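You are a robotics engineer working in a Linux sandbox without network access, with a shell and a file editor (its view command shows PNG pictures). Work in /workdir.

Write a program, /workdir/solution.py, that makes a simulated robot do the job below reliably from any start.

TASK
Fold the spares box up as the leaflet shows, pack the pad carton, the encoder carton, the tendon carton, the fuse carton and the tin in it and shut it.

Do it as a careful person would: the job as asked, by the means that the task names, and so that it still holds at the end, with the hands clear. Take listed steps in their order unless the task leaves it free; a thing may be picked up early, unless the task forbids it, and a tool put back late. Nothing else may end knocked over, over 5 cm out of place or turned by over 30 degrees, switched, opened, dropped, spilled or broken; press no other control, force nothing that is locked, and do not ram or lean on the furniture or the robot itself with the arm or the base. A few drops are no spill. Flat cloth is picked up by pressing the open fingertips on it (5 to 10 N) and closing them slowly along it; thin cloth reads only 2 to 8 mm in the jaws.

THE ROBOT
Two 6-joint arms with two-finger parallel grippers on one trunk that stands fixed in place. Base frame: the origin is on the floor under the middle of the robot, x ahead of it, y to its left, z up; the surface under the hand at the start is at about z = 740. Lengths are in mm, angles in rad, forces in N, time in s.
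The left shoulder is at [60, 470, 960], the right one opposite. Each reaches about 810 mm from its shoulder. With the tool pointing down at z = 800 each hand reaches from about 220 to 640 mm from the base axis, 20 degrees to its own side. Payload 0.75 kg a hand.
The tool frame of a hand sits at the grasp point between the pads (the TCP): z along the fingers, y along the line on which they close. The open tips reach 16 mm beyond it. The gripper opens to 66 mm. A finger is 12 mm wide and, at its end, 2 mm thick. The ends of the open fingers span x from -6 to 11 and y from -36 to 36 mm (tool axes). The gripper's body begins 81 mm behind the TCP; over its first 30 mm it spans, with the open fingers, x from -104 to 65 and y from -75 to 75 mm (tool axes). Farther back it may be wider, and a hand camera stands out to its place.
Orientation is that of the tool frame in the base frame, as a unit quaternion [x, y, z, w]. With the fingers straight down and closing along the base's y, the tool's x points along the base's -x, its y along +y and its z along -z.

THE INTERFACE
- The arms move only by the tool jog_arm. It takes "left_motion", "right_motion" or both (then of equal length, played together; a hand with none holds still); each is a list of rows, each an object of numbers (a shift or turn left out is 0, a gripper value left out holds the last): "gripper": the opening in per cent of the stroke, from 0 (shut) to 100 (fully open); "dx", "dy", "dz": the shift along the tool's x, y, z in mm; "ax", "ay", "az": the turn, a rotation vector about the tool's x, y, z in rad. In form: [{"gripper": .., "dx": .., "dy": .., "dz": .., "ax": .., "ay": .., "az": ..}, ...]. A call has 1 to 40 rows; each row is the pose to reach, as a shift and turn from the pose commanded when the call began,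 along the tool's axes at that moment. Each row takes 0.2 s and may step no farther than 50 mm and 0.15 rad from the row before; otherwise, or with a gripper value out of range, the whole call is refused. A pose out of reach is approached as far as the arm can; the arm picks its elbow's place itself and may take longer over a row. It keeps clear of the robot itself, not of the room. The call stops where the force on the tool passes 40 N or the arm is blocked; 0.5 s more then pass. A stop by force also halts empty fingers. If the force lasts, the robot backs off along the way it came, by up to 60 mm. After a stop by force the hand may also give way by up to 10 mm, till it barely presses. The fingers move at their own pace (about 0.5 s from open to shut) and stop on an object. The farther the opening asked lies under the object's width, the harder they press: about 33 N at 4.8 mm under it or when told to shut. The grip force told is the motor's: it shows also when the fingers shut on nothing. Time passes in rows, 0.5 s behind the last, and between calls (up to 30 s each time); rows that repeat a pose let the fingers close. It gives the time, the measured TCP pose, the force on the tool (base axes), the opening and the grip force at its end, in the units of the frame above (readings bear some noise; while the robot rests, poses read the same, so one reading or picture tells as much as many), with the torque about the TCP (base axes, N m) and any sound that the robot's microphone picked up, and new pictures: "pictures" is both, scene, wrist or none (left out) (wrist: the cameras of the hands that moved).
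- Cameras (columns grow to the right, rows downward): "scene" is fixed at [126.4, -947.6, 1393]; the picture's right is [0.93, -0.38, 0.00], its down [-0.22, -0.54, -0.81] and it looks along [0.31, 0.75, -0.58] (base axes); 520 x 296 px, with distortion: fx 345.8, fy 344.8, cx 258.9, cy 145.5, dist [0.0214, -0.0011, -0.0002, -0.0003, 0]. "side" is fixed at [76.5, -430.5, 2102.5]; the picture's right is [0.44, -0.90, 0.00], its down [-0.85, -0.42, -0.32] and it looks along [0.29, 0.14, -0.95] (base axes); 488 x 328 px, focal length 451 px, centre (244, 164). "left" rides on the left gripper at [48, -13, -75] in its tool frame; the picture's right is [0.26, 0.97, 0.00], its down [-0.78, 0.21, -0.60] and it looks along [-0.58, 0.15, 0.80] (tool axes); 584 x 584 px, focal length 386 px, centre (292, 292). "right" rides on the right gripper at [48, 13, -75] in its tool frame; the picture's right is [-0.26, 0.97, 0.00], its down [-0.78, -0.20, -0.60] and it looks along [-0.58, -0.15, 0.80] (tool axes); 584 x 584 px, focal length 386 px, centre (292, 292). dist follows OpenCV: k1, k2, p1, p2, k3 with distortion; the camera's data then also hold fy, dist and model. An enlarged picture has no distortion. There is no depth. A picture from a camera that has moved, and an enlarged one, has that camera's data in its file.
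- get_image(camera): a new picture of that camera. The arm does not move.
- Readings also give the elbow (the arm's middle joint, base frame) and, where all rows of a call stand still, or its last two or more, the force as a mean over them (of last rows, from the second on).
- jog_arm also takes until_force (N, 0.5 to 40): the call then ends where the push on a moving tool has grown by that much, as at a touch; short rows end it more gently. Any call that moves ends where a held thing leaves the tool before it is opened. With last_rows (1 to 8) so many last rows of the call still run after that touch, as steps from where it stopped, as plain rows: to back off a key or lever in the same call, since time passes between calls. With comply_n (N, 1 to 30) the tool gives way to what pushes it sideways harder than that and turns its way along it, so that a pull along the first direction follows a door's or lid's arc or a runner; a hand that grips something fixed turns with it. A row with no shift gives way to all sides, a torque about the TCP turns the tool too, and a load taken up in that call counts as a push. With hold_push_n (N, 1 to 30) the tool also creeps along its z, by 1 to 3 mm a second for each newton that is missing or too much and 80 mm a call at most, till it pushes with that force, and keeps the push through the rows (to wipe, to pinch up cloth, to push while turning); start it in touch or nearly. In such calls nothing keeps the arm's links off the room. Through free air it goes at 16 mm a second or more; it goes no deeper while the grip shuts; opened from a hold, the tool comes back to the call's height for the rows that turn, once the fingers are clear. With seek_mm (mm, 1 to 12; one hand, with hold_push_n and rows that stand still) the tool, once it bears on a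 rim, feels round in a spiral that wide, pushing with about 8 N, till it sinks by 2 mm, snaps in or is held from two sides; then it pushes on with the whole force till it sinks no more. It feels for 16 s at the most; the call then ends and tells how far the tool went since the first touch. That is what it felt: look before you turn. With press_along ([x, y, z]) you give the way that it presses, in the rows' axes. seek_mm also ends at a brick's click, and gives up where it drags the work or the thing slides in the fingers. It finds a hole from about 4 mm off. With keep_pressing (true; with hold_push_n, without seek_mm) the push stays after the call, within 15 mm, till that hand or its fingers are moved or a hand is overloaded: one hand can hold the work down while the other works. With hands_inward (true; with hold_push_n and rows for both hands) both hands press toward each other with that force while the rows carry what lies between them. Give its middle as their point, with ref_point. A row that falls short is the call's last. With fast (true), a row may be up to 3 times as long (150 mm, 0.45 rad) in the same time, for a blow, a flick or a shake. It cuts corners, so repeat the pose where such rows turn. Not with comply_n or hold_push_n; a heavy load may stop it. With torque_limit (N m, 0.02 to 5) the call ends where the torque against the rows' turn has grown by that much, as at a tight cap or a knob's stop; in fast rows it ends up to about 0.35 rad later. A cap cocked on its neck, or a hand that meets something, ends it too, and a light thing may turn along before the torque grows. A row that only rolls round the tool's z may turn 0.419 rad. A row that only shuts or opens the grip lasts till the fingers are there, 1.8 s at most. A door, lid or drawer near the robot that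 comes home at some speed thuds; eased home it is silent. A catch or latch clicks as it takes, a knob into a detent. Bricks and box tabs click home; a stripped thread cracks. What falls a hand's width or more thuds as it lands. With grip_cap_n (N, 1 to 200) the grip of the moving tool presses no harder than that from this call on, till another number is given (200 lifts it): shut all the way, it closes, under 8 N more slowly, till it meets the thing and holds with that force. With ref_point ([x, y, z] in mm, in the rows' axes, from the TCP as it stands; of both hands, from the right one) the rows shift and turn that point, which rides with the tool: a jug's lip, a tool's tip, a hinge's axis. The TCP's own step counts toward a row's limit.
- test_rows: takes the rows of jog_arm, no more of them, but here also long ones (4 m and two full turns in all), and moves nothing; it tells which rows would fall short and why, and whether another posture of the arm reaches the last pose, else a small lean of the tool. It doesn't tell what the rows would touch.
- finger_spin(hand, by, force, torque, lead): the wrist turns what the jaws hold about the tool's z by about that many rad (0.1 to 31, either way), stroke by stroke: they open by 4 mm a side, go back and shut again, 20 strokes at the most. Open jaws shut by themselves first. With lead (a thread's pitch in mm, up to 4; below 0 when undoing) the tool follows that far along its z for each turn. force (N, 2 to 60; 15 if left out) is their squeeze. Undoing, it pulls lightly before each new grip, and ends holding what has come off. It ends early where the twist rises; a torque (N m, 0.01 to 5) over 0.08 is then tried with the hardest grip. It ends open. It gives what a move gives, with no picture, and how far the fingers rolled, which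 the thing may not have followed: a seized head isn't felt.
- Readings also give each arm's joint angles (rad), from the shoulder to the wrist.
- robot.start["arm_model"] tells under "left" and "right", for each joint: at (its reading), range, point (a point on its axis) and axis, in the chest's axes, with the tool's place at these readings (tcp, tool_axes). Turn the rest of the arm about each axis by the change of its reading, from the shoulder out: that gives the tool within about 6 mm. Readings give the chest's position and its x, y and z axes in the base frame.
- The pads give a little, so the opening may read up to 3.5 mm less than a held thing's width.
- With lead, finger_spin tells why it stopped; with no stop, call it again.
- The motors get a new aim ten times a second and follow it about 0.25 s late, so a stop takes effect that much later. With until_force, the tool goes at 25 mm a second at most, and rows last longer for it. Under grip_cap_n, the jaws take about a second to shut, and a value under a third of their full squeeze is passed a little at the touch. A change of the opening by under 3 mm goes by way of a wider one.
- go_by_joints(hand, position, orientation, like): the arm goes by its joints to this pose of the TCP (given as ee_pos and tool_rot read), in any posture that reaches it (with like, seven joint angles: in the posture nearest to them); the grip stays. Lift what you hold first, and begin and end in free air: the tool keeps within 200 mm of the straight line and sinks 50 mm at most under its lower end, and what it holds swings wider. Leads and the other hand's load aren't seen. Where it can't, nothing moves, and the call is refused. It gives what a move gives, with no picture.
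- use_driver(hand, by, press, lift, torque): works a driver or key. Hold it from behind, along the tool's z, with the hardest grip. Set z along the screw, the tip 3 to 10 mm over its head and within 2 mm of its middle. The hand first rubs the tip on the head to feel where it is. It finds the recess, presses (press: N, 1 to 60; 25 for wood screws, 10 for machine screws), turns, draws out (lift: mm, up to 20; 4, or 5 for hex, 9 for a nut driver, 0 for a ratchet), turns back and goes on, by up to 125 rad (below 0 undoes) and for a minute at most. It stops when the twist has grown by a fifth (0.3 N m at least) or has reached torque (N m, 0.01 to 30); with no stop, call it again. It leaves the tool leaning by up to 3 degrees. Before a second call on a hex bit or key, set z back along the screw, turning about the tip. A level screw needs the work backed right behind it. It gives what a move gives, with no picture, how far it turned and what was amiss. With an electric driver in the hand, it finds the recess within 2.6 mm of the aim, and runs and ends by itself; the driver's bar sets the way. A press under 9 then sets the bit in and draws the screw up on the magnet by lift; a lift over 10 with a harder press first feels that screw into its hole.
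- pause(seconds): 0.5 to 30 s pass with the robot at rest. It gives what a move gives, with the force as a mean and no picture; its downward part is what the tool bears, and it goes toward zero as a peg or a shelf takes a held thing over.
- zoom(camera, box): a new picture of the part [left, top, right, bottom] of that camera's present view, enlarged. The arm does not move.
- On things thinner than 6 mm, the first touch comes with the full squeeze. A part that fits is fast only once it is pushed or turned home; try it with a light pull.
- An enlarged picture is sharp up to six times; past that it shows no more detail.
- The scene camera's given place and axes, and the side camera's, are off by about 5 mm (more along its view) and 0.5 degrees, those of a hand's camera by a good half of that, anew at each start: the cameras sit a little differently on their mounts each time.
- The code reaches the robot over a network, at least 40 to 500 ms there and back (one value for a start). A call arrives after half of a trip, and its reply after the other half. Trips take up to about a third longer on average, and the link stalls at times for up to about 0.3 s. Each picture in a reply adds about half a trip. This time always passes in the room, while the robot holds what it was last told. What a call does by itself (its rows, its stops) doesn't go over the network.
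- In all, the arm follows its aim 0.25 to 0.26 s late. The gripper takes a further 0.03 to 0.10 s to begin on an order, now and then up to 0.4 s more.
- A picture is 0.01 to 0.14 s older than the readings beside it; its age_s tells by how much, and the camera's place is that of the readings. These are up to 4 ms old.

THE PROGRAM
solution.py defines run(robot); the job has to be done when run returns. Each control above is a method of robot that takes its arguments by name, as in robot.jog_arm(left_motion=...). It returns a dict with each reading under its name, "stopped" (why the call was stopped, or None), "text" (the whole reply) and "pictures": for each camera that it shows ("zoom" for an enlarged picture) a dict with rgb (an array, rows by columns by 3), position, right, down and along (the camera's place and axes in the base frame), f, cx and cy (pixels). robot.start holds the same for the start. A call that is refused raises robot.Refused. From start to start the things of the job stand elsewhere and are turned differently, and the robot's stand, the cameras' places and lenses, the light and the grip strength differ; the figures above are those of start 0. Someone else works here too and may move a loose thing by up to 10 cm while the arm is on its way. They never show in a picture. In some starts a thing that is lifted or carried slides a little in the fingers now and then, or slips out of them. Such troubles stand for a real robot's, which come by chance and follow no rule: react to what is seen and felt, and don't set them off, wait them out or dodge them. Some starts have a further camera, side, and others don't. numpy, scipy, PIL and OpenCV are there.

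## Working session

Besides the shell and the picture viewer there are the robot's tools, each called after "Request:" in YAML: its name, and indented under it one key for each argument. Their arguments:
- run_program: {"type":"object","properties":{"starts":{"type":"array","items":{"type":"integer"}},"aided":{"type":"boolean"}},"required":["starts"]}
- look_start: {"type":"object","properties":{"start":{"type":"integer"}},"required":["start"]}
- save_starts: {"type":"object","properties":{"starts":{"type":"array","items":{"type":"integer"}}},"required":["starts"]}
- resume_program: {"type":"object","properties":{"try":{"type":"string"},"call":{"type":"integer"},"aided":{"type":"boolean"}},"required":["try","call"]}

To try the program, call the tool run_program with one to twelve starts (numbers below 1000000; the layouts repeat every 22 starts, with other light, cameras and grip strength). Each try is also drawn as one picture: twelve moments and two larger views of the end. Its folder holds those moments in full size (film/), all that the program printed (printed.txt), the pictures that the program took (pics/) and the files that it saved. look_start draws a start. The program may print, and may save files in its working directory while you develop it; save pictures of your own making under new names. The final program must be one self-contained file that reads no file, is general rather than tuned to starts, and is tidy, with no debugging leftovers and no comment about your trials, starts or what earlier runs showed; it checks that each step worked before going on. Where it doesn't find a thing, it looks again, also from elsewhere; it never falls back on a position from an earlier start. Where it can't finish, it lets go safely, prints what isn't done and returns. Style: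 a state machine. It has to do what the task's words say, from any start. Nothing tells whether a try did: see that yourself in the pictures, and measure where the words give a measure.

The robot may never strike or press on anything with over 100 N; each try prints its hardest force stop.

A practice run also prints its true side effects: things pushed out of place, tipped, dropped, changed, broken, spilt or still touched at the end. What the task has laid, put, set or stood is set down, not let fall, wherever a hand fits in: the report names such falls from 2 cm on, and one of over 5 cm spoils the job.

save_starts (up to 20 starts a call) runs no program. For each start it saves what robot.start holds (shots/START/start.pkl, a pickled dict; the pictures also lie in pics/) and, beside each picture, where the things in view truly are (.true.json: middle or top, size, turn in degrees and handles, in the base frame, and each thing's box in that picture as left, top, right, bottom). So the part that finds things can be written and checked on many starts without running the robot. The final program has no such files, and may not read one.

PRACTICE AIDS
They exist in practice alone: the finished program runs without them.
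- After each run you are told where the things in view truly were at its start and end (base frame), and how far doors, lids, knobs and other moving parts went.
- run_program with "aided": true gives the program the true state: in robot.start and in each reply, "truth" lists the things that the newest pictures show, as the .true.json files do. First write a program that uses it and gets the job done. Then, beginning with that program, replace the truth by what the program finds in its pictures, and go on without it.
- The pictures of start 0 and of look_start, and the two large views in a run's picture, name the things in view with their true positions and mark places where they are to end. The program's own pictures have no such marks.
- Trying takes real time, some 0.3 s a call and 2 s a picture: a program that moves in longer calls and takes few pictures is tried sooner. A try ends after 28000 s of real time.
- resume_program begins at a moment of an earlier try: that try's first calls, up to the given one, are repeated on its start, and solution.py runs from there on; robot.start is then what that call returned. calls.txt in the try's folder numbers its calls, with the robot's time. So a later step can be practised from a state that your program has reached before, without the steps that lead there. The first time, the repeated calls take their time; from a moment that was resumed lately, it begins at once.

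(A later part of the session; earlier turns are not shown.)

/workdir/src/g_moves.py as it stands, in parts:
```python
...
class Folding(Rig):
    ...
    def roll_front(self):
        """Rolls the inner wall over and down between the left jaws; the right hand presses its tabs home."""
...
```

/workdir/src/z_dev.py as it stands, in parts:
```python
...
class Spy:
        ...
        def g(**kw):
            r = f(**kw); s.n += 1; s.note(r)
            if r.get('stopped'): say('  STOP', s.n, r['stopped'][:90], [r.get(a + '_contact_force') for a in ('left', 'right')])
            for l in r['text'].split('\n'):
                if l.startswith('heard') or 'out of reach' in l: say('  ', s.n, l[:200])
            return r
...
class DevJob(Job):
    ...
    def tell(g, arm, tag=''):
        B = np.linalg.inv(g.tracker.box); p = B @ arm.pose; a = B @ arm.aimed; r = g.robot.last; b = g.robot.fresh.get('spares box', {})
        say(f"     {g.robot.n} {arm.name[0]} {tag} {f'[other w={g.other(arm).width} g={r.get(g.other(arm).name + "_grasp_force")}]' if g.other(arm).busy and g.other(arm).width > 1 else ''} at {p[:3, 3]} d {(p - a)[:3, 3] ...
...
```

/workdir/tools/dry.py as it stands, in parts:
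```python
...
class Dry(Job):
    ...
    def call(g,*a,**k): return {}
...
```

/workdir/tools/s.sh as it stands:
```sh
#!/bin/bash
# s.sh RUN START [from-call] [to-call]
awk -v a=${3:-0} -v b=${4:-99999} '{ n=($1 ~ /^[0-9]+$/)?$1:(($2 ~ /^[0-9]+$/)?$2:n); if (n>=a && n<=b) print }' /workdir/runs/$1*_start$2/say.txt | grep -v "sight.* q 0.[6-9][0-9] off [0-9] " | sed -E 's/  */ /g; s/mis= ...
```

```bash
cd /workdir && cat src/f_rig.py src/h_carry.py
```

```text
# ---------------------------------------------------------------- hands and eyes together

DETOURS = sorted(itertools.product((0, 0.25, 0.5), (0, 0.05, 0.1, 0.2, 0.35)), key=lambda d: d[0] + d[1])
WANTED = np.r_[[1, 1, 0.005], [0.025] * 14, [0.001] * 12, [0.5, 0.5, 0.5, 0.001, 0.001, 0.001] * 3]
MISMATCH = 1500.0               # mm² of a picture that may disagree with the box's model


def cramp(room, wanted=15):
    """The cost of having less room than wanted."""
    return (max(wanted - room, 0) / 5) ** 2


class Rig(Hands):
    """The hands with their cameras, and what these have told of the table and the things on it."""

    def __init__(self, robot):
        super().__init__(robot)
        self.tracker, self.table, self.items = Tracker(), Table(), make_items()
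        self.random = np.random.default_rng(0)
        self.table_tones = {name: np.zeros((0, 3)) for name in ("left", "right", "scene")}
        self.cameras = {arm.name: View(robot.start["pictures"][arm.name], arm) for arm in (self.left, self.right)}

    def angle(self, crease):
        return self.tracker.angles[crease]

    # ---- travel

    def obstacles(self, arm, but=None, planning=False):
        """Points of all that stands up from the table, and of the other hand unless that can make way."""
        other = self.other(arm)
        points = [self.tracker.placed(*SURFACE), self.table.leaflet(), self.table.clutter]
        points += [item.points() for item in self.items if item.place is not None and item is not but]
        if other.busy or not planning:
            points.append(carry(other.pose, block_points(hand_blocks(other.width), 4)))
        points = np.vstack(points)
        return points[points[:, 2] > TABLE + 7]

    def fly(self, arm, there, opening=None, margin=18.0):
        """Sweeps by the joints to a pose, on the least detour that keeps clear of everything."""
        opening = arm.opening if opening is None else opening
        start, end = arm.goal, arm.solve(there)
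        blocks, obstacles = hand_blocks(max(opening, arm.width), arm.load), self.obstacles(arm)
        routes = []
        for swing, rise in DETOURS:
            detour = vec(-swing, -rise, 0, 0, 0, 0)
            corners = [start, start + detour, end + detour, end] if detour.any() else [start, end]
            path = [q for a, b in zip(corners, corners[1:]) for q in arm.sweep(a, b)]
            hands = [arm.fk(start)] + [arm.fk(a + (b - a) * k) for a, b in zip([start] + path, path) for k in (0.5, 1)]
            room = np.array([clearance(hand, blocks, obstacles) for hand in hands])
            way = np.cumsum([0] + [np.dot(apart(a, b), (1, 60)) for a, b in zip(hands, hands[1:])])
            wanted = np.minimum(margin, np.minimum(room[0] + 0.15 * way, room[-1] + 0.15 * (way[-1] - way)) - 2)
            if np.all(np.array(path) - arm.zero > arm.limits[:, 0]):
                routes.append(((room - wanted).min(), path))
                if routes[-1][0] >= 0:
                    break
        spare, path = max(routes, key=lambda route: route[0])
        if spare < 3 - margin:
            raise Trouble(f"the {arm.name} hand has no free way")
        self.play(arm, [(q, opening, np.zeros(6)) for q in path])

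    def rest(self, arm, **options):
        """Takes a hand to where it waits, high up on its own side."""
        there = hand_pose((330, 400 * np.sign(arm.shoulder[1]), 960), -Z, Y)
        if apart(there, arm.aimed)[0] > 20:
            self.fly(arm, there, **options)

    def make_way(self, arm):
        if not self.other(arm).busy:
            self.rest(self.other(arm))

    # ---- looking

    def view(self, arm=None, picture=None):
        """A new picture from a hand's camera or the scene's; the first ones teach the table's colour."""
        camera = arm.name if arm else "scene"
        view = View(picture or self.call("get_image", camera=camera)["pictures"][camera], arm)
        self.tracker.aim(view)
        if len(self.table_tones[camera]) < 3000:
            samples = view.tones_at(Table.GRID, cv2.erode(self.table.bare * np.uint8(1), kernel(5)) > 0) if arm else []
            if len(samples) < 100:
                samples = view.tones_at(level_grid((435, -100), (185, 300), 6))
            self.table_tones[camera] = np.vstack([self.table_tones[camera], samples])
        if not len(self.table_tones[camera]):
            raise Trouble(f"the {camera} camera shows no table")
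        view.balance(self.table_tones[camera])
        return view

    def fit(self, views, search=True):
        """Corrects the tracker by the views; tells whether they then agree with it."""
        self.tracker.fit(views, search)
        for arm in (self.left, self.right):
            zero = self.tracker.x[Tracker.ZERO[arm.name]].copy()
            arm.goal, arm.zero = arm.goal + zero - arm.zero, zero
        return all(self.tracker.mismatch(view) < MISMATCH for view in views if view.arm)

    def look(self, arm):
        """Corrects the tracker by a picture from where the hand is."""
        view, before = self.view(arm), copy.deepcopy(self.tracker.__dict__)
        if not self.fit([view]):
            self.tracker.__dict__ = before
            raise Trouble("the box does not look as it should")
        return view

    def viewpoints(self, arm, targets, count, distances=(180, 320)):
        """Joint vectors, well clear of everything, from which the hand's camera looks at some of the targets."""
        blocks, obstacles, found = hand_blocks(STROKE), self.obstacles(arm), []
        for _ in range(6000):
            along = unit(vec(*self.random.uniform(-0.9, 0.9, 2), -1))
            hand = hand_pose((0, 0, 0), along, rot(Z * self.random.uniform(-np.pi, np.pi)) @ Y)
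            camera = hand @ self.cameras[arm.name].mount
            sight = camera[:3, :3] @ unit(vec(0, -0.25, 1))
            hand[:3, 3] = self.random.choice(targets) - sight * self.random.uniform(*distances) - camera[:3, 3]
            q = arm.ik(hand, margin=0.2) if sight[2] < -0.55 and hand[0, 3] > 240 else None
            if q is not None and abs(q[3]) < 1.2 and abs(q[5]) < 2.5 and clearance(hand, blocks, obstacles) > 45:
                found.append(q)
                if len(found) == count:
                    break
        return sorted(found, key=lambda q: len(arm.sweep(arm.goal, q)))

    def vantage(self, arm, candidates, toll):
        """Goes to that candidate from which a picture tells most, less a toll for each row of the way."""
        model, known, costs = copy.copy(self.cameras[arm.name]), np.linalg.inv(self.tracker.cov), []
        for q in candidates:
            model.motors = q - arm.zero
            left = np.linalg.inv(known + self.tracker.promise(model))[:len(WANTED), :len(WANTED)]
            costs.append(np.linalg.slogdet(np.eye(len(WANTED)) + left / np.outer(WANTED, WANTED))[1]
                         + toll * len(arm.sweep(arm.goal, q)))
        if not costs:
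            raise Trouble(f"the {arm.name} hand finds no place to look from")
        q = candidates.pop(np.argmin(costs))
        if q is not arm.goal:
            self.fly(arm, arm.fk(q), margin=25)

    def doubtful(self):
        """Points of the panels whose creases are least known."""
        doubt = self.tracker.spread[Tracker.ANGLES]
        flat, _, panels = EDGES
        chosen = CARRIES[doubt > 0.5 * doubt.max()].any(axis=0)[panels]
        return self.tracker.placed(flat[chosen], panels[chosen])

    def inspect(self, arm):
        """Looks at the box from such places that its place and its creases become known."""
        self.make_way(arm)
        for _ in range(3):
            self.vantage(arm, [arm.goal] + self.viewpoints(arm, self.doubtful(), 90)[:24], 0.2)
            self.look(arm)
            if self.known():
                break

    def known(self):
        return np.all(self.tracker.spread[Tracker.BOX] < 2.2 * WANTED[Tracker.BOX])

    def approach(self, arm, hover, opening):
        """Goes to hover(), a pose that depends on where the box is, and looks from there."""
        for _ in range(3):
            there = hover()
            self.fly(arm, there, opening)
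            self.tracker.loosen(3)
            self.look(arm)
            if apart(there, hover())[0] < 8:
                return
        raise Trouble("the box keeps moving")

    def calibrate(self):
        """Finds the flat blank, and by it the joints' zeros and the cameras' mounts; gives the views."""
        views = [self.view(picture=self.robot.start["pictures"]["scene"])] if self.left.told is None else []
        for arm in (self.right, self.left):
            self.rest(arm, margin=60)
        views.append(self.view())
        tracker = self.tracker
        tracker.__init__()
        tracker.reset(tracker.PLACE, (400, -150, 0), (110, 130, 1.2))
        tracker.search(views)
        tracker.reset(tracker.PLACE, tracker.place, (10, 10, 0.05))
        self.fit(views, search=False)
        self.table.__init__()
        for view in views:
            self.table.note(view, tracker.box)
        for arm in (self.right, self.left):
            candidates = self.viewpoints(arm, tracker.placed(*SURFACE), 60, (200, 330))
            for _ in range(6):
                self.vantage(arm, candidates, 0.05)
                views.append(self.view(arm))
                self.fit(views[-1:], search=False)
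            self.rest(arm)
        self.table.__init__()
        for view in views:
            tracker.aim(view)
            self.table.note(view, tracker.box)
        if sum(tracker.mismatch(view) > MISMATCH for view in views if view.arm) > 1:
            raise Trouble("the pictures of the blank disagree")
        tracker.fix_rig()
        return views

    def survey(self):
        """Finds the box anew, wherever it has got to, from the scene's camera and both hands'."""
        tracker = self.tracker
        for doubt in (1, 2, 3):
            before = copy.deepcopy(tracker.__dict__)
            tracker.loosen(25 * doubt, 6 * doubt)
            views = [self.view()]
            tracker.search(views)
            for arm in (self.right, self.left):
                self.make_way(arm)
                self.vantage(arm, self.viewpoints(arm, tracker.placed(*SURFACE), 30, (300, 400)), 0.05)
                views.append(self.view(arm))
            if self.fit(views) or doubt == 3:
                break
            tracker.__dict__ = before
        if not self.known():
            self.inspect(self.left if self.doubtful()[:, 1].mean() > 0 else self.right)
# ---------------------------------------------------------------- carrying the cartons and the tin

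LEANS = (0, 10, -10, 20, -20, 28, -28, 36, -36, 43, -43, 49, -49)


class Grasp:
    """A hand on an item: turned by `spin` from across its width, and leaning round its jaws' line."""

    def __init__(self, arm, item, spin, lean):
        self.arm, self.item, self.spin = arm, item, np.radians(spin)
        self.width = item.size[0 if spin % 180 else 1]
        self.wide = min(STROKE, self.width + 22)
        self.hand = on_table((0, 0, self.spin), 11.5 - TABLE) @ hand_pose((0, 0, 0), -Z, Y) @ turn(Y, np.radians(lean)) @ pose(6 * Z)
        self.cost = abs(lean) / 15

    def at(self, place, height):
        return on_table(place, height) @ self.hand

    def descent(self, place):
        return [self.at(place, height) for height in (0, 35, 70)]


class Carrying(Folding):
    """Finds the loose things, sets them aside, and lays them in the box."""

    def in_box(self, item):
        """The item's outline in the box frame."""
        return carry(np.linalg.inv(self.tracker.box), item.points())

    def lay(self, item, place):
        item.place = place
        item.base = CARD * self.table.footprint([self.tracker.box])[self.table.cells(place)] * (np.abs(self.in_box(item)[:, 1]).max() < 200)

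    def spot(self, item, views):
        """Looks for an item all over the table; tells whether the views show it."""
        def allowed(places):
            fresh = [np.linalg.norm(places - place[:2], axis=-1) > 30 for place in item.refuted]
            return np.all([self.table.holds(places, 5)] + fresh, axis=0)

        for view in views:
            place, quality = item.find(view, (480, -40), 400, 4, allowed)
            if quality > 0.53:
                self.lay(item, place)
                return True
        return False

    def look(self, arm):
        """Also notices things that someone has moved."""
        view = super().look(arm)
        for item in self.items:
            if item.place is not None and not item.packed and item.share(view, item.colour(view), item.place) < 0.2:
                place, quality = item.find(view, item.place[:2], 110, 5, self.table.holds)
                if quality > 0.62:
                    self.lay(item, place)
                elif item.share(view, view.bare, item.place) > 0.9:
                    item.place = None
        return view

    def search(self, item):
        """Looks for an item from the scene's camera, then from more and more places of both hands."""
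        item.place = None
        for arm in (self.left, self.right) * 3:
            self.make_way(arm)
            if self.spot(item, [self.view()]):
                return
            for centre in self.random.permutation([(330, 180), (560, 180), (450, -60)] if arm is self.left else [(500, -120), (450, -380)]):
                for q in self.viewpoints(arm, [vec(*centre, TABLE)], 12, (330, 430))[:1]:
                    self.fly(arm, arm.fk(q), margin=40)
                    if self.spot(item, [self.view(arm)]):
                        return
        raise Trouble(f"the {item.name} is nowhere to be seen")

    def sight(self, arm, item):
        """Corrects an item's place by a picture from where the hand is; tells by how far it was off."""
        view, guess = self.view(arm), item.place
        place, _ = item.find(view, guess[:2], 110, 3, self.table.holds)
        place, quality = item.find(view, place[:2], 8, 1.2)
        if quality < 0.46:
            item.refuted.append(guess)
            item.place = None
            raise Trouble(f"the {item.name} is not where it was")
        item.refuted = []
        place[2] = guess[2] + (0 if item.round else wrap(2 * (place[2] - guess[2])) / 2)
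        self.lay(item, place)
        return np.abs((place - guess) * (1, 1, 60)).max()

    def grasps(self, item):
        """The ways in which an item can be picked up where it lies, with their costs, the easiest first."""
        spins = range(0, 360, 15) if item.round else (0, 180) if item.size[0] > 56 else (0, 90, 180, 270)
        found = []
        for arm in (self.left, self.right):
            obstacles = self.obstacles(arm, item, planning=True)
            for spin, lean in itertools.product(spins, LEANS):
                grasp = Grasp(arm, item, spin, lean)
                poses = grasp.descent(item.place)
                cost = arm.strain(poses) + grasp.cost + 2 * (grasp.width > 52)
                if cost < 30:
                    room = min(gap(hand, hand_blocks(grasp.wide), obstacles) for hand in poses[::2])
                    found += [(cost + cramp(room, 12), grasp)] * int(room > 1)
        return sorted(found, key=lambda entry: entry[0])

    def packing(self, item, box):
        """The easiest way (cost, grasp, place) to lay an item in its slot with the jaws across the box, if any."""
        plans, heading = [], np.arctan2(box[1, 0], box[0, 0])
        for cost, grasp in self.grasps(item):
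            for jaws in (np.pi / 2, -np.pi / 2):
                yaw = jaws - grasp.spin
                if item.round or abs(np.sin(yaw - item.slot[2])) < 0.1:
                    place = vec(*carry(box, (*item.slot[:2], 0))[:2], heading + yaw)
                    plans.append((cost + grasp.arm.strain(grasp.descent(place)), grasp, place))
        return sorted((plan for plan in plans if plan[0] < 30), key=lambda plan: plan[0])[:12]

    def pack_plan(self, item):
        plans = []
        for cost, grasp, place in self.packing(item, self.tracker.box):
            obstacles = self.obstacles(grasp.arm, item, planning=True)
            room = min(gap(grasp.at(place, height), hand_blocks(grasp.width + 6), obstacles) for height in (CARD, 30))
            plans += [(cost + cramp(room, 8), grasp, place)] * int(room > -4)
        return min(plans, key=lambda plan: plan[0], default=None)

    def park_plan(self, item, zone):
        """The easiest way (cost, grasp, place) to set an item outside the zone, where it can be packed from."""
        table, here = self.table, item.place
        others = table.paint([each.points() for each in self.items if each is not item and each.place is not None])
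        room = table.room(zone | cv2.dilate(others, kernel(7)))
        spots = table.GRID[::3, ::3][room[::3, ::3] >= item.size[1] / 2 + 5][:, :2]
        grasps, plans = self.grasps(item), []
        for arm in (self.left, self.right):
            far = np.linalg.norm(spots - arm.shoulder[:2], axis=1)
            toll = (np.maximum(np.abs(far - 440) - 70, 0) / 45) ** 2 + np.linalg.norm(spots - here[:2], axis=1) / 250
            toll += np.maximum(item.radius + 12 - room[table.cells(spots)], 0) / 12
            chosen = []
            for i in np.argsort(toll):
                if len(chosen) < 8 and all(np.linalg.norm(spots[i] - spots[k]) > 35 for k in chosen):
                    chosen.append(i)
            for cost, grasp in [entry for entry in grasps if entry[1].arm is arm][:5]:
                for i, twist in itertools.product(chosen, np.radians(np.arange(-180, 180, 20))):
                    place = vec(*spots[i], here[2] + twist)
                    edge = room[table.cells(item.points(place))].min()
                    if edge >= 5:
                        total = cost + toll[i] + abs(twist) / 2 + arm.strain([grasp.at(place, 0)]) + cramp(edge)
                        plans += [(total, grasp, place)] * int(total < 60)
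        best, station = None, on_table(self.station("lid"))
        for cost, grasp, place in sorted(plans, key=lambda plan: plan[0])[:120]:
            if best is None or cost < best[0] - 2:
                obstacles = self.obstacles(grasp.arm, item, planning=True)
                cost += grasp.arm.strain(grasp.descent(place)) / 10
                cost += cramp(min(gap(grasp.at(place, h), hand_blocks(grasp.wide), obstacles) for h in (0, 45)), 12)
                item.place = place
                onward = self.packing(item, station)
                item.place = here
                cost += onward[0][0] / 4 if onward else 25
                best = (cost, grasp, place) if cost < (best[0] if best else np.inf) else best
        return best

    def transfer(self, grasp, place, into_box):
        """Picks an item up and sets it down at the place, unless a close look shows that it has moved."""
        arm, item = grasp.arm, grasp.item
        self.make_way(arm)
        self.fly(arm, grasp.at(item.place, item.base + 65), grasp.wide)
        if self.sight(arm, item) > 14:
            return
        self.move(arm, [grasp.at(item.place, item.base + 28)])
        self.settle(arm)
        if self.sight(arm, item) > 8:
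            self.lift(arm, 40)
            return
        self.move(arm, [grasp.at(item.place, item.base)], speed=60)
        self.grip(arm, 0, grip_cap_n=200)
        self.check_load(grasp)
        arm.load = carry(np.linalg.inv(grasp.hand), np.vstack([item.top, item.top * (1, 1, 0)]))
        self.move(arm, [grasp.at(item.place, 32)], speed=80)
        item.place, base = None, CARD * into_box
        self.fly(arm, grasp.at(place, 68 if into_box else 32), margin=11)
        self.check_load(grasp)
        self.settle(arm, 2)
        self.move(arm, [grasp.at(place, 26 if into_box else 10)], speed=70)
        self.settle(arm)
        self.move(arm, [grasp.at(place, base + 0.5)], speed=30)
        self.check_load(grasp)
        arm.load, item.place, item.base, item.packed = None, place, base, into_box
        self.grip(arm, min(STROKE, arm.width + (8 if into_box else 18)))
        self.lift(arm, 70)

    @staticmethod
    def check_load(grasp):
        if not -7 < grasp.arm.width - grasp.width < 8:
            grasp.arm.load = None
            raise Trouble(f"the {grasp.item.name} is not in the jaws")
```

```bash
cd /workdir && for s in 2 3; do echo "== $s"; W=200 tools/s.sh 082 $s 280 640 | grep -v "held thing" | grep -v stance | head -70; done
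```

```text
== 2
 280 look l box [369.8 -41. 4.] err [1.8 4. 0.] rim=-0(6) inner=14(7) s+=84 s-=80(76)(80) e--=91
 291 look l box [378.9 -44.8 8.1] err [0.9 4.2 0.1] rim=-0(9) inner=16(13) s+=84 s-=80(76)(80) e--=91
291 t=577 front tip_up ['inner'] [<<run_path>.Arm object at 0x7f8872922510>]
 293 look l box [379.1 -45.5 7.9] err [1.1 3.5 -0.1] rim=-0(9) inner=20(13) s+=84 s-=78(76)(80) e--=91(86)
 304 look l box [380.5 -45.8 8.] err [1.5 4.2 1.] rim=-0(10) inner=29(19) s+=84 s-=78(76)(80) e--=91
304 t=606 front slide [360. -42. 0.]
 307 look r box [381. -48.1 7.9] err [2. 1.9 0.9] rim=-0(10) inner=28 s+=84 s-=79(76)(80) e--=91(86)
 315 look r box [356.9 -35.9 0.6] err [0.9 1.1 0.6] inner=28 s+=85(84) s-=78~4(82)(80) e--=91(86)
 316 look r box [356.9 -35.6 0.6] err [0.9 1.4 0.6] inner=28 s+=85(84) s-=78~4(82)(80) e--=91(86)
 317 look r box [356.9 -35.5 0.6] err [0.9 1.5 0.6] inner=28 s+=85(84) s-=78~4(82)(80) e--=91(86)
317 t=625 front hold right -38 16 8
320 t=634 front lift_front
 322 look l box [357.9 -34.4 0.5] err [1.9 2.6 0.5] rim=-0(10) inner=29(19) s+=85(84) s-=78~4(82) e--=91(86)
 334 look l box [358.5 -35.9 0.7] err [2.5 2.1 0.7] front=43(42) inner=31(22) s+=83 s-=79 e--=91(86)
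334 t=659 front roll_front
 336 look l box [356.3 -32.2 0.8] err [0.3 5.8 0.8] front=44(42) rim=-0(11) inner=31(22) s+=83 s-=79 e--=91(86)
 403 look l box [366.8 -31.8 -1.8] err [9.8 31.2 -2.8] front=92(52) rim=8~15(39) inner=45~17(73) s+=83 s-=79(82) e--=91
 405 look l mis=[378] box [367.6 -31.5 -1.6] err [10.6 31.5 -2.6] front=90(52) rim=-6~6(39) inner=63~7(73) s+=83 s-=79(82) e--=91(85)
 407 look l mis=[1089] box [367.6 -31.2 -1.6] err [10.6 31.8 -2.6] front=90(52) rim=-11~6(39) inner=68~7(73) s+=83 s-=79(82) e--=91(85)
407 t=764 front hold right -38 16 8
412 t=775 front roll_front
 414 look l mis=[324] box [358.2 -33.5 2.] err [1.2 30.5 1.] front=91(52) rim=-3~4(39) inner=79~4(73) s+=84 s-=79(82) e--=91(85)
 416 look l mis=[513] box [357.3 -31. 2.] err [0.3 33. 1.] front=91(52) rim=-0~3(39) inner=82~3(73) s+=84 s-=79(82) e--=91(85)
 TROUBLE 428 roll_front something holds the left hand off its path
428 t=801 front withdraw
431 t=807 front survey
 437 look srl mis=[0, 0, 0] box [362.3 -71.6 2.1] err [2.3 3.4 1.1] front=49(52) rim=50~3(32) inner=59~3(75) s+=84 e+-=91 s-=82 e--=92~4
 439 look r box [362.2 -71.6 2.] err [2.2 3.4 1.] front=49 rim=50~3 inner=59~3 s+=84 e+-=91(84) s-=82 e--=91~4(85)
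 440 look r box [362.2 -71.5 1.9] err [2.2 3.5 0.9] front=49 rim=50~3 inner=59~3 s+=84 e+-=91(84) s-=82 e--=91~4(85)
 441 look r box [362.2 -71.5 1.9] err [2.2 3.5 0.9] front=49 rim=49~3 inner=59~3 s+=84 e+-=91(84) s-=82 e--=91~4(85)
441 t=830 front slide [360. -42. 0.]
 443 look r box [362. -72.4 2.2] err [2. 2.6 1.2] front=49(52) rim=51(32) inner=59(75) s+=84 e+-=91(84) s-=84(82) e--=91~4(85)
 452 look r box [363.9 -40. -1.3] err [4.9 2. -0.3] front=49(51) rim=51(32) inner=59(75) s+=84 e+-=91(84) s-=81
 454 look r box [362. -39.1 -0.6] err [3. 2.9 0.4] front=50 rim=50(32) inner=58(75) s+=85 e++=93~5(86) e+-=91(84) s-=83
 455 look r box [361.7 -39.2 -0.5] err [2.7 2.8 0.5] front=50 rim=50(32) inner=58(75) s+=85 e++=95~4(86) e+-=91(84) s-=83
455 t=853 front hold right -38 16 8
458 t=859 front roll_front
 460 look l box [361.2 -39.8 -0.1] err [2.2 3.2 0.9] front=50 rim=50(32) inner=58(75) s+=85 e++=95~4(86) e+-=91(84) s-=83
 514 look l box [361.1 -66.7 1.] err [2.1 4.3 1.] front=50(52) rim=38 inner=75~3(73) s+=84 e++=94~4(86) e+-=91 s-=83
 516 look l box [361.8 -67.1 0.9] err [2.8 3.9 0.9] front=50(52) rim=40 inner=72 s+=84 e++=94~4(86) e+-=91 s-=83
 517 look l box [361.8 -67.4 0.9] err [2.8 3.6 0.9] front=50(52) rim=40 inner=72(73) s+=84 e++=95~4(86) e+-=91 s-=83
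517 t=946 front slide [360. -42. 0.]
 520 look r box [361.9 -70.2 0.9] err [2.9 0.8 0.9] front=51 rim=41(39) inner=73 s+=84 e++=95~4(86) e+-=91(84) s-=85(83)
 529 look r box [359.7 -37.8 0.1] err [2.7 2.2 0.1] front=51 rim=41(39) inner=73 s+=84 e++=95~4(86) e+-=91(84) s-=82
 530 look r box [359.1 -37.7 0.1] err [2.1 2.3 0.1] front=51 rim=42(39) inner=73 s+=84 e++=95~4(86) e+-=91(84) s-=83 e--=91(85)
 531 look r box [359. -37.7 0.1] err [2. 2.3 0.1] front=51 rim=42(39) inner=73 s+=84 e++=95~4(86) e+-=91(84) s-=83 e--=91(85)
531 t=966 front hold right -38 16 8
534 t=974 front roll_front
 536 look l box [357.7 -36.5 -0.1] err [0.7 3.5 -0.1] front=51 rim=41(39) inner=73 s+=84 e++=95~4(86) e+-=91(84) s-=83 e--=91(85)
 594 look l mis=[306] box [356.9 -42.4 1.5] err [1.9 26.6 0.5] front=77(52) rim=23~15(39) inner=67~16(73) s+=84 e++=95~4(86) e+-=91 s-=83 e--=91
 596 look l mis=[351] box [357.7 -42.2 1.5] err [2.7 26.8 0.5] front=77(52) rim=24~15(39) inner=67~16(73) s+=84 e++=95~4(86) e+-=91 s-=83 e--=91(85)
 597 look l mis=[387] box [357.6 -42.2 1.5] err [2.6 26.8 0.5] front=77(52) rim=24~15(39) inner=66~16(73) s+=84 e++=95~4(86) e+-=91 s-=83 e--=91(85)
597 t=1064 front hold right -38 16 8
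601 t=1076 front roll_front
 603 look l mis=[315] box [356.6 -44.8 1.3] err [1.6 24.2 0.3] front=77(52) rim=27~10(39) inner=69~11(73) s+=85 e++=95~4 e+-=91(84) s-=83 e--=91(85)
 TROUBLE 613 roll_front something holds the left hand off its path
613 t=1096 front withdraw
616 t=1103 front survey
 622 look srl mis=[0, 0, 0] box [359.4 -75.5 0.9] err [2.4 5.5 -0.1] front=49(52) rim=36(20) inner=61(75) s+=84 e++=91 e+-=92 s-=83 e--=92~6(85)
 625 look r box [359.4 -75.8 0.9] err [2.4 5.2 -0.1] front=49 rim=35 inner=62(75) s+=84 e+-=93(84) s-=82 e--=92(85)
 627 look r box [359.4 -75.9 0.9] err [2.4 5.1 -0.1] front=49(52) rim=39(20) inner=59(75) s+=84 e++=91(86) e+-=93(84) s-=83 e--=92(85)
 628 look r box [359.5 -76. 0.9] err [2.5 5. -0.1] front=48(52) rim=42(20) inner=56(75) s+=84 e++=91(86) e+-=94(84) s-=83 e--=92(85)
628 t=1127 front slide [360. -42. 0.]
 630 look r box [359.2 -79. 1.2] err [2.2 2. 0.2] front=48(52) rim=42(20) inner=56(75) s+=84 e++=92(86) e+-=94(84) s-=85(82) e--=92(85)
 638 look r box [361.7 -37.8 0.3] err [1.7 3.2 0.3] front=48(51) rim=42(20) inner=56(75) s+=85 e++=92(86) e+-=94(84) s-=83 e--=92(85)
638 t=1146 front hold right -38 16 8
== 3
 284 look l box [357.3 -40.2 -3.1] err [-5.7 0.8 -0.1] front=40 inner=35(25) s+=77 s-=86(83)
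284 t=587 front roll_front
 286 look l box [356.6 -41.7 -3.2] err [-6.4 -0.7 -0.2] front=40 rim=0(9) inner=34(25) s+=76 s-=86(83)
 361 look l box [353.2 -68. -2.8] err [-4.8 0. 0.2] front=51 rim=29(36) inner=79~3(74) s+=81(82) e+-=91 s-=84
361 t=692 front slide [360. -42. 0.]
 364 look r box [354. -67.8 -2.8] err [-4. 0.2 0.2] front=52 rim=31(36) inner=80(74) s+=81 e+-=91(85) s-=87(84)
 373 look r box [360. -39.3 -0.5] err [-4. 0.7 -0.5] front=52 rim=31(36) inner=79(73) s+=81 e+-=91(85) s-=88(84)
373 t=713 front hold right -38 16 8
376 t=719 front roll_front
 378 look l box [359. -39.7 -0.3] err [-5. 0.3 -0.3] front=52 rim=31(36) inner=79(73) s+=82 e+-=91(85) s-=88(84)
 432 look l box [357.8 -56.1 0.8] err [-5.2 9.9 -0.2] front=62(52) rim=36~14(38) inner=85~14(73) s+=82 e+-=91 s-=88(84)
 434 look l box [358.1 -56.5 0.8] err [-4.9 9.5 -0.2] front=62(52) rim=36(38) inner=83~6(73) s+=82 e+-=91 s-=87(84)
 435 look l box [358.1 -56.7 0.8] err [-4.9 9.3 -0.2] front=62(52) rim=38 inner=74~5 s+=82 e+-=91 s-=87(84)
435 t=806 front hold right -38 16 8
439 t=819 front roll_front
 441 look l box [356.7 -58.1 0.6] err [-6.3 6.9 -0.4] front=60(52) rim=39 inner=77~3(73) s+=82 e+-=91(84) s-=87(84)
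 494 look l mis=[72] box [354.8 -70.7 1.5] err [-6.2 12.3 0.5] front=66(52) rim=27~14(37) inner=68~14(74) s+=82 e+-=91 s-=85
 496 look l mis=[180] box [355.1 -71.3 1.6] err [-5.9 11.7 0.6] front=66(52) rim=29(37) inner=66(74) s+=81 e+-=91 s-=85
496 t=908 front slide [360. -42. 0.]
 499 look r mis=[198] box [357.3 -77.8 1.6] err [-3.7 5.2 0.6] front=66(52) rim=30(37) inner=66(74) s+=81 e+-=91(84) s-=86(84)
 507 look r box [361.6 -43.7 -0.7] err [-4.4 2.3 -0.7] front=67(52) rim=31(37) inner=68(74) s+=83 e+-=91(84) s-=86(84)
507 t=929 front hold right -38 16 8
510 t=936 front roll_front
 512 look l mis=[81] box [361.2 -36.4 -0.1] err [-4.8 9.6 -0.1] front=66(52) rim=32(37) inner=69(74) s+=83 e+-=91(84) s-=86(84)
 TROUBLE 527 roll_front something holds the left hand off its path
527 t=962 front withdraw
530 t=968 front survey
 536 look srl mis=[0, 0, 0] box [361.3 -47.6 -0.3] err [-5.7 3.4 -0.3] front=48 rim=57(21) inner=40(74) s+=82 s-=87(84)
 539 look r box [361.4 -48.3 -0.3] err [-5.6 2.7 -0.3] front=47 rim=56 inner=41(74) s+=82 s-=87(84)
 541 look r box [361.5 -47.9 -0.3] err [-5.5 3.1 -0.3] front=47 rim=56 inner=41(74) s+=82 s-=87(84)
 543 look r box [361.5 -48.1 -0.3] err [-5.5 2.9 -0.3] front=47 rim=56 inner=42(74) s+=82 s-=87(84) e--=83(85)
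543 t=1001 front hold right -38 16 8
546 t=1010 front roll_front
 548 look l mis=[81] box [363.2 -53. -0.6] err [-3.8 -2. -0.6] front=49(52) rim=56(21) inner=42(74) s+=85(82) s-=87(84) e--=83(85)
 TROUBLE 559 roll_front the left hand can't reach [384. 28. 750.]
559 t=1033 front withdraw
562 t=1040 front survey
 568 look srl mis=[0, 0, 0] box [363.7 -57.5 -1.3] err [-4.3 1.5 -0.3] front=52 rim=22 inner=74 s+=82 s-=87 e--=83~6
 571 look r box [363.7 -57.6 -1.3] err [-4.3 1.4 -0.3] front=52 rim=24(21) inner=72(74) s+=82 s-=87(84) e--=83~6(85)
 572 look r box [363.7 -57.6 -1.3] err [-4.3 1.4 -0.3] front=51 rim=26(21) inner=70(74) s+=82 s-=87(84) e--=83~6(85)
 573 look r box [363.7 -57.7 -1.3] err [-4.3 1.3 -0.3] front=51 rim=28(21) inner=68(74) s+=82 s-=87(84) e--=83~6(85)
573 t=1062 front hold right -38 16 8
576 t=1070 front roll_front
 578 look l box [362.8 -59.2 -1.3] err [-5.2 -0.2 -0.3] front=52 rim=28(21) inner=68(74) s+=83 s-=87(84) e--=83~6(85)
 616 heard: click, click
 623 look l box [367.3 -60. -2.] err [-3.7 -1. 0.] front=90 rim=78 inner=102 s+=89 s-=89
623 t=1145 lid_flaps slide [382. -42. 0.]
 626 look r box [370.1 -58.3 -1.9] err [-0.9 0.7 0.1] front=90 rim=78 inner=102 s+=89 s-=89
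 634 look r box [381.4 -39.9 -0.4] err [-4.6 1.1 0.6] front=90 rim=78 inner=102 s+=89 s-=90
634 t=1164 lid_flaps tip_up [('wing', -1)]
 636 look r box [382. -39.7 -0.5] err [-4. 1.3 0.5] front=90 rim=78 inner=102 s+=89 s-=89
```

```bash
cd /workdir && ls -t ex | head -8; cat ex/all.py; cat ex/a.py; cat build.py; ls runs/082_start2 | head -80 | tr '\n' ' '; for s in 0 1 5 7 17 4; do echo "== $s"; grep -E "roll_front|click" runs/082_start$s/say.txt | cut -c1-100| tr '\n' ';'; done
```

```text
all.py
a.py
tip.py
STOP_AT = lambda g: sum(g.tries[s] for s in Job.STEPS) > 5 or g.robot.t > 1750
VERBOSE=('withdraw','lift_lid','tuck_flap','press_lid')
STOP_AT = lambda g: g.tries[g.state] > 0 or g.tries['tuck']>2
#!/usr/bin/env python3
"""build.py [experiment.py [snapshot.pkl]] -> solution.py"""
import sys,glob,base64,zlib
s=''.join(open(f).read().rstrip('\n')+'\n\n\n' for f in sorted(glob.glob('/workdir/src/[a-y]_*.py')))
if len(sys.argv)>1:
    s+=open('/workdir/src/z_dev.py').read()+open(sys.argv[1]).read()
    s+='\nSNAP = '+(repr(base64.b64encode(zlib.compress(open(sys.argv[2],'rb').read()))) if len(sys.argv)>2 else 'None')+'\n'
open('/workdir/solution.py','w').write(s.rstrip('\n')+'\n'); compile(s,'s','exec'); print(len(s.splitlines()),'lines')
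calls.txt film film.png log.pkl pics printed.txt say.txt snap_000_get_ready.pkl snap_032_fold_sides.pkl snap_047_fold_sides.pkl snap_064_fold_sides.pkl snap_083_fold_sides.pkl snap_098_fold_sides.pkl snap_110_fold_sides.pkl snap_121_fold_sides.pkl snap_133_fold_sides.pkl snap_141_fold_sides.pkl snap_153_fold_sides.pkl snap_166_fold_sides.pkl snap_179_fold_sides.pkl snap_187_fold_sides.pkl snap_195_fold_ears.pkl snap_195_fold_sides.pkl snap_211_fold_ears.pkl snap_222_fold_ears.pkl snap_239_fold_ears.pkl snap_250_fold_ears.pkl snap_252_fold_front.pkl snap_267_fold_front.pkl snap_278_fold_front.pkl snap_291_fold_front.pkl snap_304_fold_front.pkl snap_317_fold_front.pkl snap_334_fold_front.pkl snap_407_fold_front.pkl snap_441_fold_front.pkl snap_455_fold_front.pkl snap_517_fold_front.pkl snap_531_fold_front.pkl snap_597_fold_front.pkl snap_628_fold_front.pkl snap_638_fold_front.pkl snap_705_fold_front.pkl snap_706_fold_front.pkl solution.py start0.z == 0
349 t=762 fold_front roll_front;421 t=883 fold_front roll_front;   453 heard: click, click;== 1
309 t=625 fold_front roll_front;401 t=767 fold_front roll_front;461 t=861 fold_front roll_front;   499 heard: click, click;== 5
313 t=620 fold_front roll_front;390 t=730 fold_front roll_front;  TROUBLE 403 roll_front something holds the left hand off its path;436 t=812 fold_front roll_front;   466 heard: click, click;== 7
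279 t=613 fold_front roll_front;349 t=723 fold_front roll_front;  TROUBLE 369 roll_front something holds the left hand off its path;398 t=810 fold_front roll_front;474 t=930 fold_front roll_front;  TROUBLE 493 roll_front something holds the left hand off its path;511 t=1002 fold_front roll_front;588 t=1117 fold_front roll_front;   638 heard: click, click;== 17
294 t=573 fold_front roll_front;   327 heard: click, click;== 4
324 t=686 fold_front roll_front;421 t=830 fold_front roll_front;   441 heard: click, click;
```

```bash
cd /workdir && W=200 tools/s.sh 082 2 336 403 | cut -c1-200 | head -30; sed -n '336,403p' runs/082_start2/calls.txt | cut -c1-150
```

```text
 336 look l box [356.3 -32.2 0.8] err [0.3 5.8 0.8] front=44(42) rim=-0(11) inner=31(22) s+=83 s-=79 e--=91(86)
 STOP 351 stopped in row 2 (left hand): the held thing left the tool; the commanded pose is now the [[1.6, -1.6, 0.6], [1.7, 0.1, -0.3]]
 STOP 352 stopped (left hand): the held thing left the tool; the commanded pose is now the measured [[-3.8, 4.2, -0.3], [1.8, -0.3, 0.2]]
 STOP 353 stopped (left hand): the held thing left the tool; the commanded pose is now the measured [[4.9, -6.4, 0.8], [1.3, -0.1, -0.4]]
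 STOP 355 stopped in row 2 (left hand): the held thing left the tool; the commanded pose is now the [[10.9, -13.2, -0.9], [1.1, -0.4, 0]]
 STOP 358 stopped in row 1 (left hand): the held thing left the tool; the commanded pose is now the [[5.1, -6.7, -0.9], [0.2, -0.4, 0.1]]
 STOP 362 stopped in row 7 (left hand): the held thing left the tool; the commanded pose is now the [[2.6, -2.9, 0.2], [0.6, 0.3, -1]]
 STOP 365 stopped in row 1 (left hand): the held thing left the tool; the commanded pose is now the [[11.7, -12.5, -0.1], [0.5, -1, -1.3]]
 403 look l box [366.8 -31.8 -1.8] err [9.8 31.2 -2.8] front=92(52) rim=8~15(39) inner=45~17(73) s+=83 s-=79(82) e--=91
336 662.7 s get_image
337 664.4 s jog_arm
338 666.8 s jog_arm
339 667.8 s jog_arm
340 668.8 s jog_arm
341 669.8 s jog_arm
342 670.8 s jog_arm
343 671.8 s jog_arm
344 673.3 s jog_arm
345 674.3 s jog_arm
346 675.8 s jog_arm
347 677.1 s jog_arm
348 678.3 s jog_arm
349 679.6 s jog_arm
350 683.9 s jog_arm
351 685.4 s jog_arm
352 686.6 s go_by_joints
353 687.5 s go_by_joints
354 688.3 s jog_arm
355 689.4 s jog_arm
356 690.8 s go_by_joints
357 692.1 s go_by_joints
358 692.9 s jog_arm
359 693.7 s go_by_joints
360 695.0 s go_by_joints
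361 695.8 s jog_arm
362 698.3 s jog_arm
363 699.6 s go_by_joints
364 700.9 s go_by_joints
365 701.7 s jog_arm
366 703.0 s go_by_joints
367 704.3 s go_by_joints
368 705.6 s jog_arm
369 707.2 s jog_arm
370 708.2 s jog_arm
371 712.5 s jog_arm
372 713.9 s jog_arm
373 715.1 s jog_arm
374 716.5 s jog_arm
375 717.8 s jog_arm
376 719.2 s jog_arm
377 720.8 s jog_arm
378 721.6 s jog_arm
379 722.4 s jog_arm
380 723.6 s jog_arm
381 725.0 s jog_arm
382 726.4 s jog_arm
383 727.8 s jog_arm
384 729.4 s jog_arm
385 730.2 s jog_arm
386 731.4 s jog_arm
387 732.8 s jog_arm
388 734.1 s jog_arm
389 735.5 s jog_arm
390 736.9 s jog_arm
391 737.7 s jog_arm
392 738.5 s jog_arm
393 739.7 s jog_arm
394 741.1 s jog_arm
395 742.5 s jog_arm
396 743.9 s jog_arm
397 745.5 s jog_arm
398 746.6 s jog_arm
399 750.9 s jog_arm
400 752.9 s jog_arm
401 754.9 s jog_arm
402 757.9 s jog_arm
403 757.9 s get_image
```

```bash
cd /workdir && cat > ex/a.py <<'E'
VERBOSE=('roll_front',)
def experiment(g):
    g.roll_front()
    g.call('get_image', camera='left'); g.tell(g.left, 'end')
E
./b ex/a.py 082_start2 334
```

```text
2340 lines
```

Request:
resume_program:
  try: "082_start2"
  call: 334
  aided: true

```text
start 2: the program ran to its end; ended at 754 s after 70 calls; force stops 0; side effects: none; picture: runs/083_start2/film.png
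truly, at the start (base frame, mm): spares box middle [433.0, -151.0, 741.0], turned 176.0 degrees; pad carton middle [326.0, 60.0, 749.0], turned 157.0 degrees; spares box inside top [433.0, -153.0, 743.0], turned 176.0 degrees; encoder carton middle [505.0, 153.0, 750.0], turned 67.0 degrees; tendon carton middle [325.0, 253.0, 749.0], turned 34.0 degrees; fuse carton middle [578.0, 156.0, 749.0], turned -41.0 degrees; tin middle [371.0, 163.0, 749.0], turned -116.0 degrees; spares box right side middle [326.0, -143.0, 741.0], turned to -0.0 degrees (shut 90.0, open 0.0); spares box right front ear middle [335.0, -31.0, 741.0], turned to -0.0 degrees (shut 90.0, open 0.0); spares box front wall middle [441.0, -39.0, 741.0], turned to -0.0 degrees (shut 90.0, open 0.0); spares box right back ear middle [318.0, -255.0, 741.0], turned to 0.0 degrees (shut 90.0, open 0.0); spares box wall top middle [444.0, -11.0, 741.0], turned to -0.0 degrees (shut 90.0, open 0.0); spares box inner wall middle [446.0, 18.0, 741.0], turned to -0.0 degrees (shut 90.0, open 0.0); spares box back wall middle [424.0, -263.0, 741.0], turned to -0.0 degrees (shut 90.0, open 0.0); spares box left side middle [540.0, -160.0, 741.0], turned to -0.0 degrees (shut 90.0, open 0.0); spares box left front ear middle [548.0, -47.0, 741.0], turned to -0.0 degrees (shut 90.0, open 0.0)
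truly, at the end (base frame, mm): spares box middle [359.0, -65.0, 742.0], turned -178.0 degrees; pad carton middle [497.0, 258.0, 749.0], turned 155.0 degrees; spares box inside top [359.0, -66.0, 743.0], turned -178.0 degrees; encoder carton middle [573.0, 303.0, 750.0], turned 44.0 degrees; tendon carton middle [325.0, 253.0, 749.0], turned 34.0 degrees; fuse carton middle [578.0, 156.0, 749.0], turned -41.0 degrees; tin middle [407.0, 244.0, 749.0], turned -116.0 degrees; spares box inner wall middle [357.0, 30.0, 797.0], turned to 72.1 degrees (shut 90.0, open 0.0); spares box wall top middle [356.0, 54.0, 785.0], turned to 36.5 degrees (shut 90.0, open 0.0); spares box left front ear middle [412.0, 22.0, 770.0], turned to 86.4 degrees (shut 90.0, open 0.0); spares box front wall middle [357.0, 38.0, 762.0], turned to 51.6 degrees (shut 90.0, open 0.0); spares box right front ear middle [301.0, 19.0, 771.0], turned to 85.9 degrees (shut 90.0, open 0.0); spares box left side middle [444.0, -62.0, 767.0], turned to 83.8 degrees (shut 90.0, open 0.0); spares box right side middle [274.0, -67.0, 767.0], turned to 81.9 degrees (shut 90.0, open 0.0); spares box left back ear middle [418.0, -149.0, 770.0], turned to 84.7 degrees (shut 90.0, open 0.0); spares box lid flap middle [368.0, -386.0, 742.0], turned to 0.0 degrees (shut 90.0, open 0.0)
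truly, parts that move: spares box right side turns from 90 (shut) to 0 (open) degrees: -0 at the start, -0 to 141.5 on the way, 81.9 at the end; spares box right front ear turns from 90 (shut) to 0 (open) degrees: -0 at the start, -14.4 to 150.3 on the way, 85.9 at the end; spares box front wall turns from 90 (shut) to 0 (open) degrees: -0 at the start, -0.2 to 92.1 on the way, 51.6 at the end; spares box right back ear turns from 90 (shut) to 0 (open) degrees: 0 at the start, -14.3 to 151 on the way, 85.5 at the end; spares box wall top turns from 90 (shut) to 0 (open) degrees: -0 at the start, -0.1 to 64.5 on the way, 36.5 at the end; spares box inner wall turns from 90 (shut) to 0 (open) degrees: -0 at the start, -0.5 to 123.2 on the way, 72.1 at the end; spares box back wall turns from 90 (shut) to 0 (open) degrees: -0 at the start, -1 to 0.3 on the way, -0 at the end; spares box left side turns from 90 (shut) to 0 (open) degrees: -0 at the start, -0 to 141.8 on the way, 83.8 at the end
```

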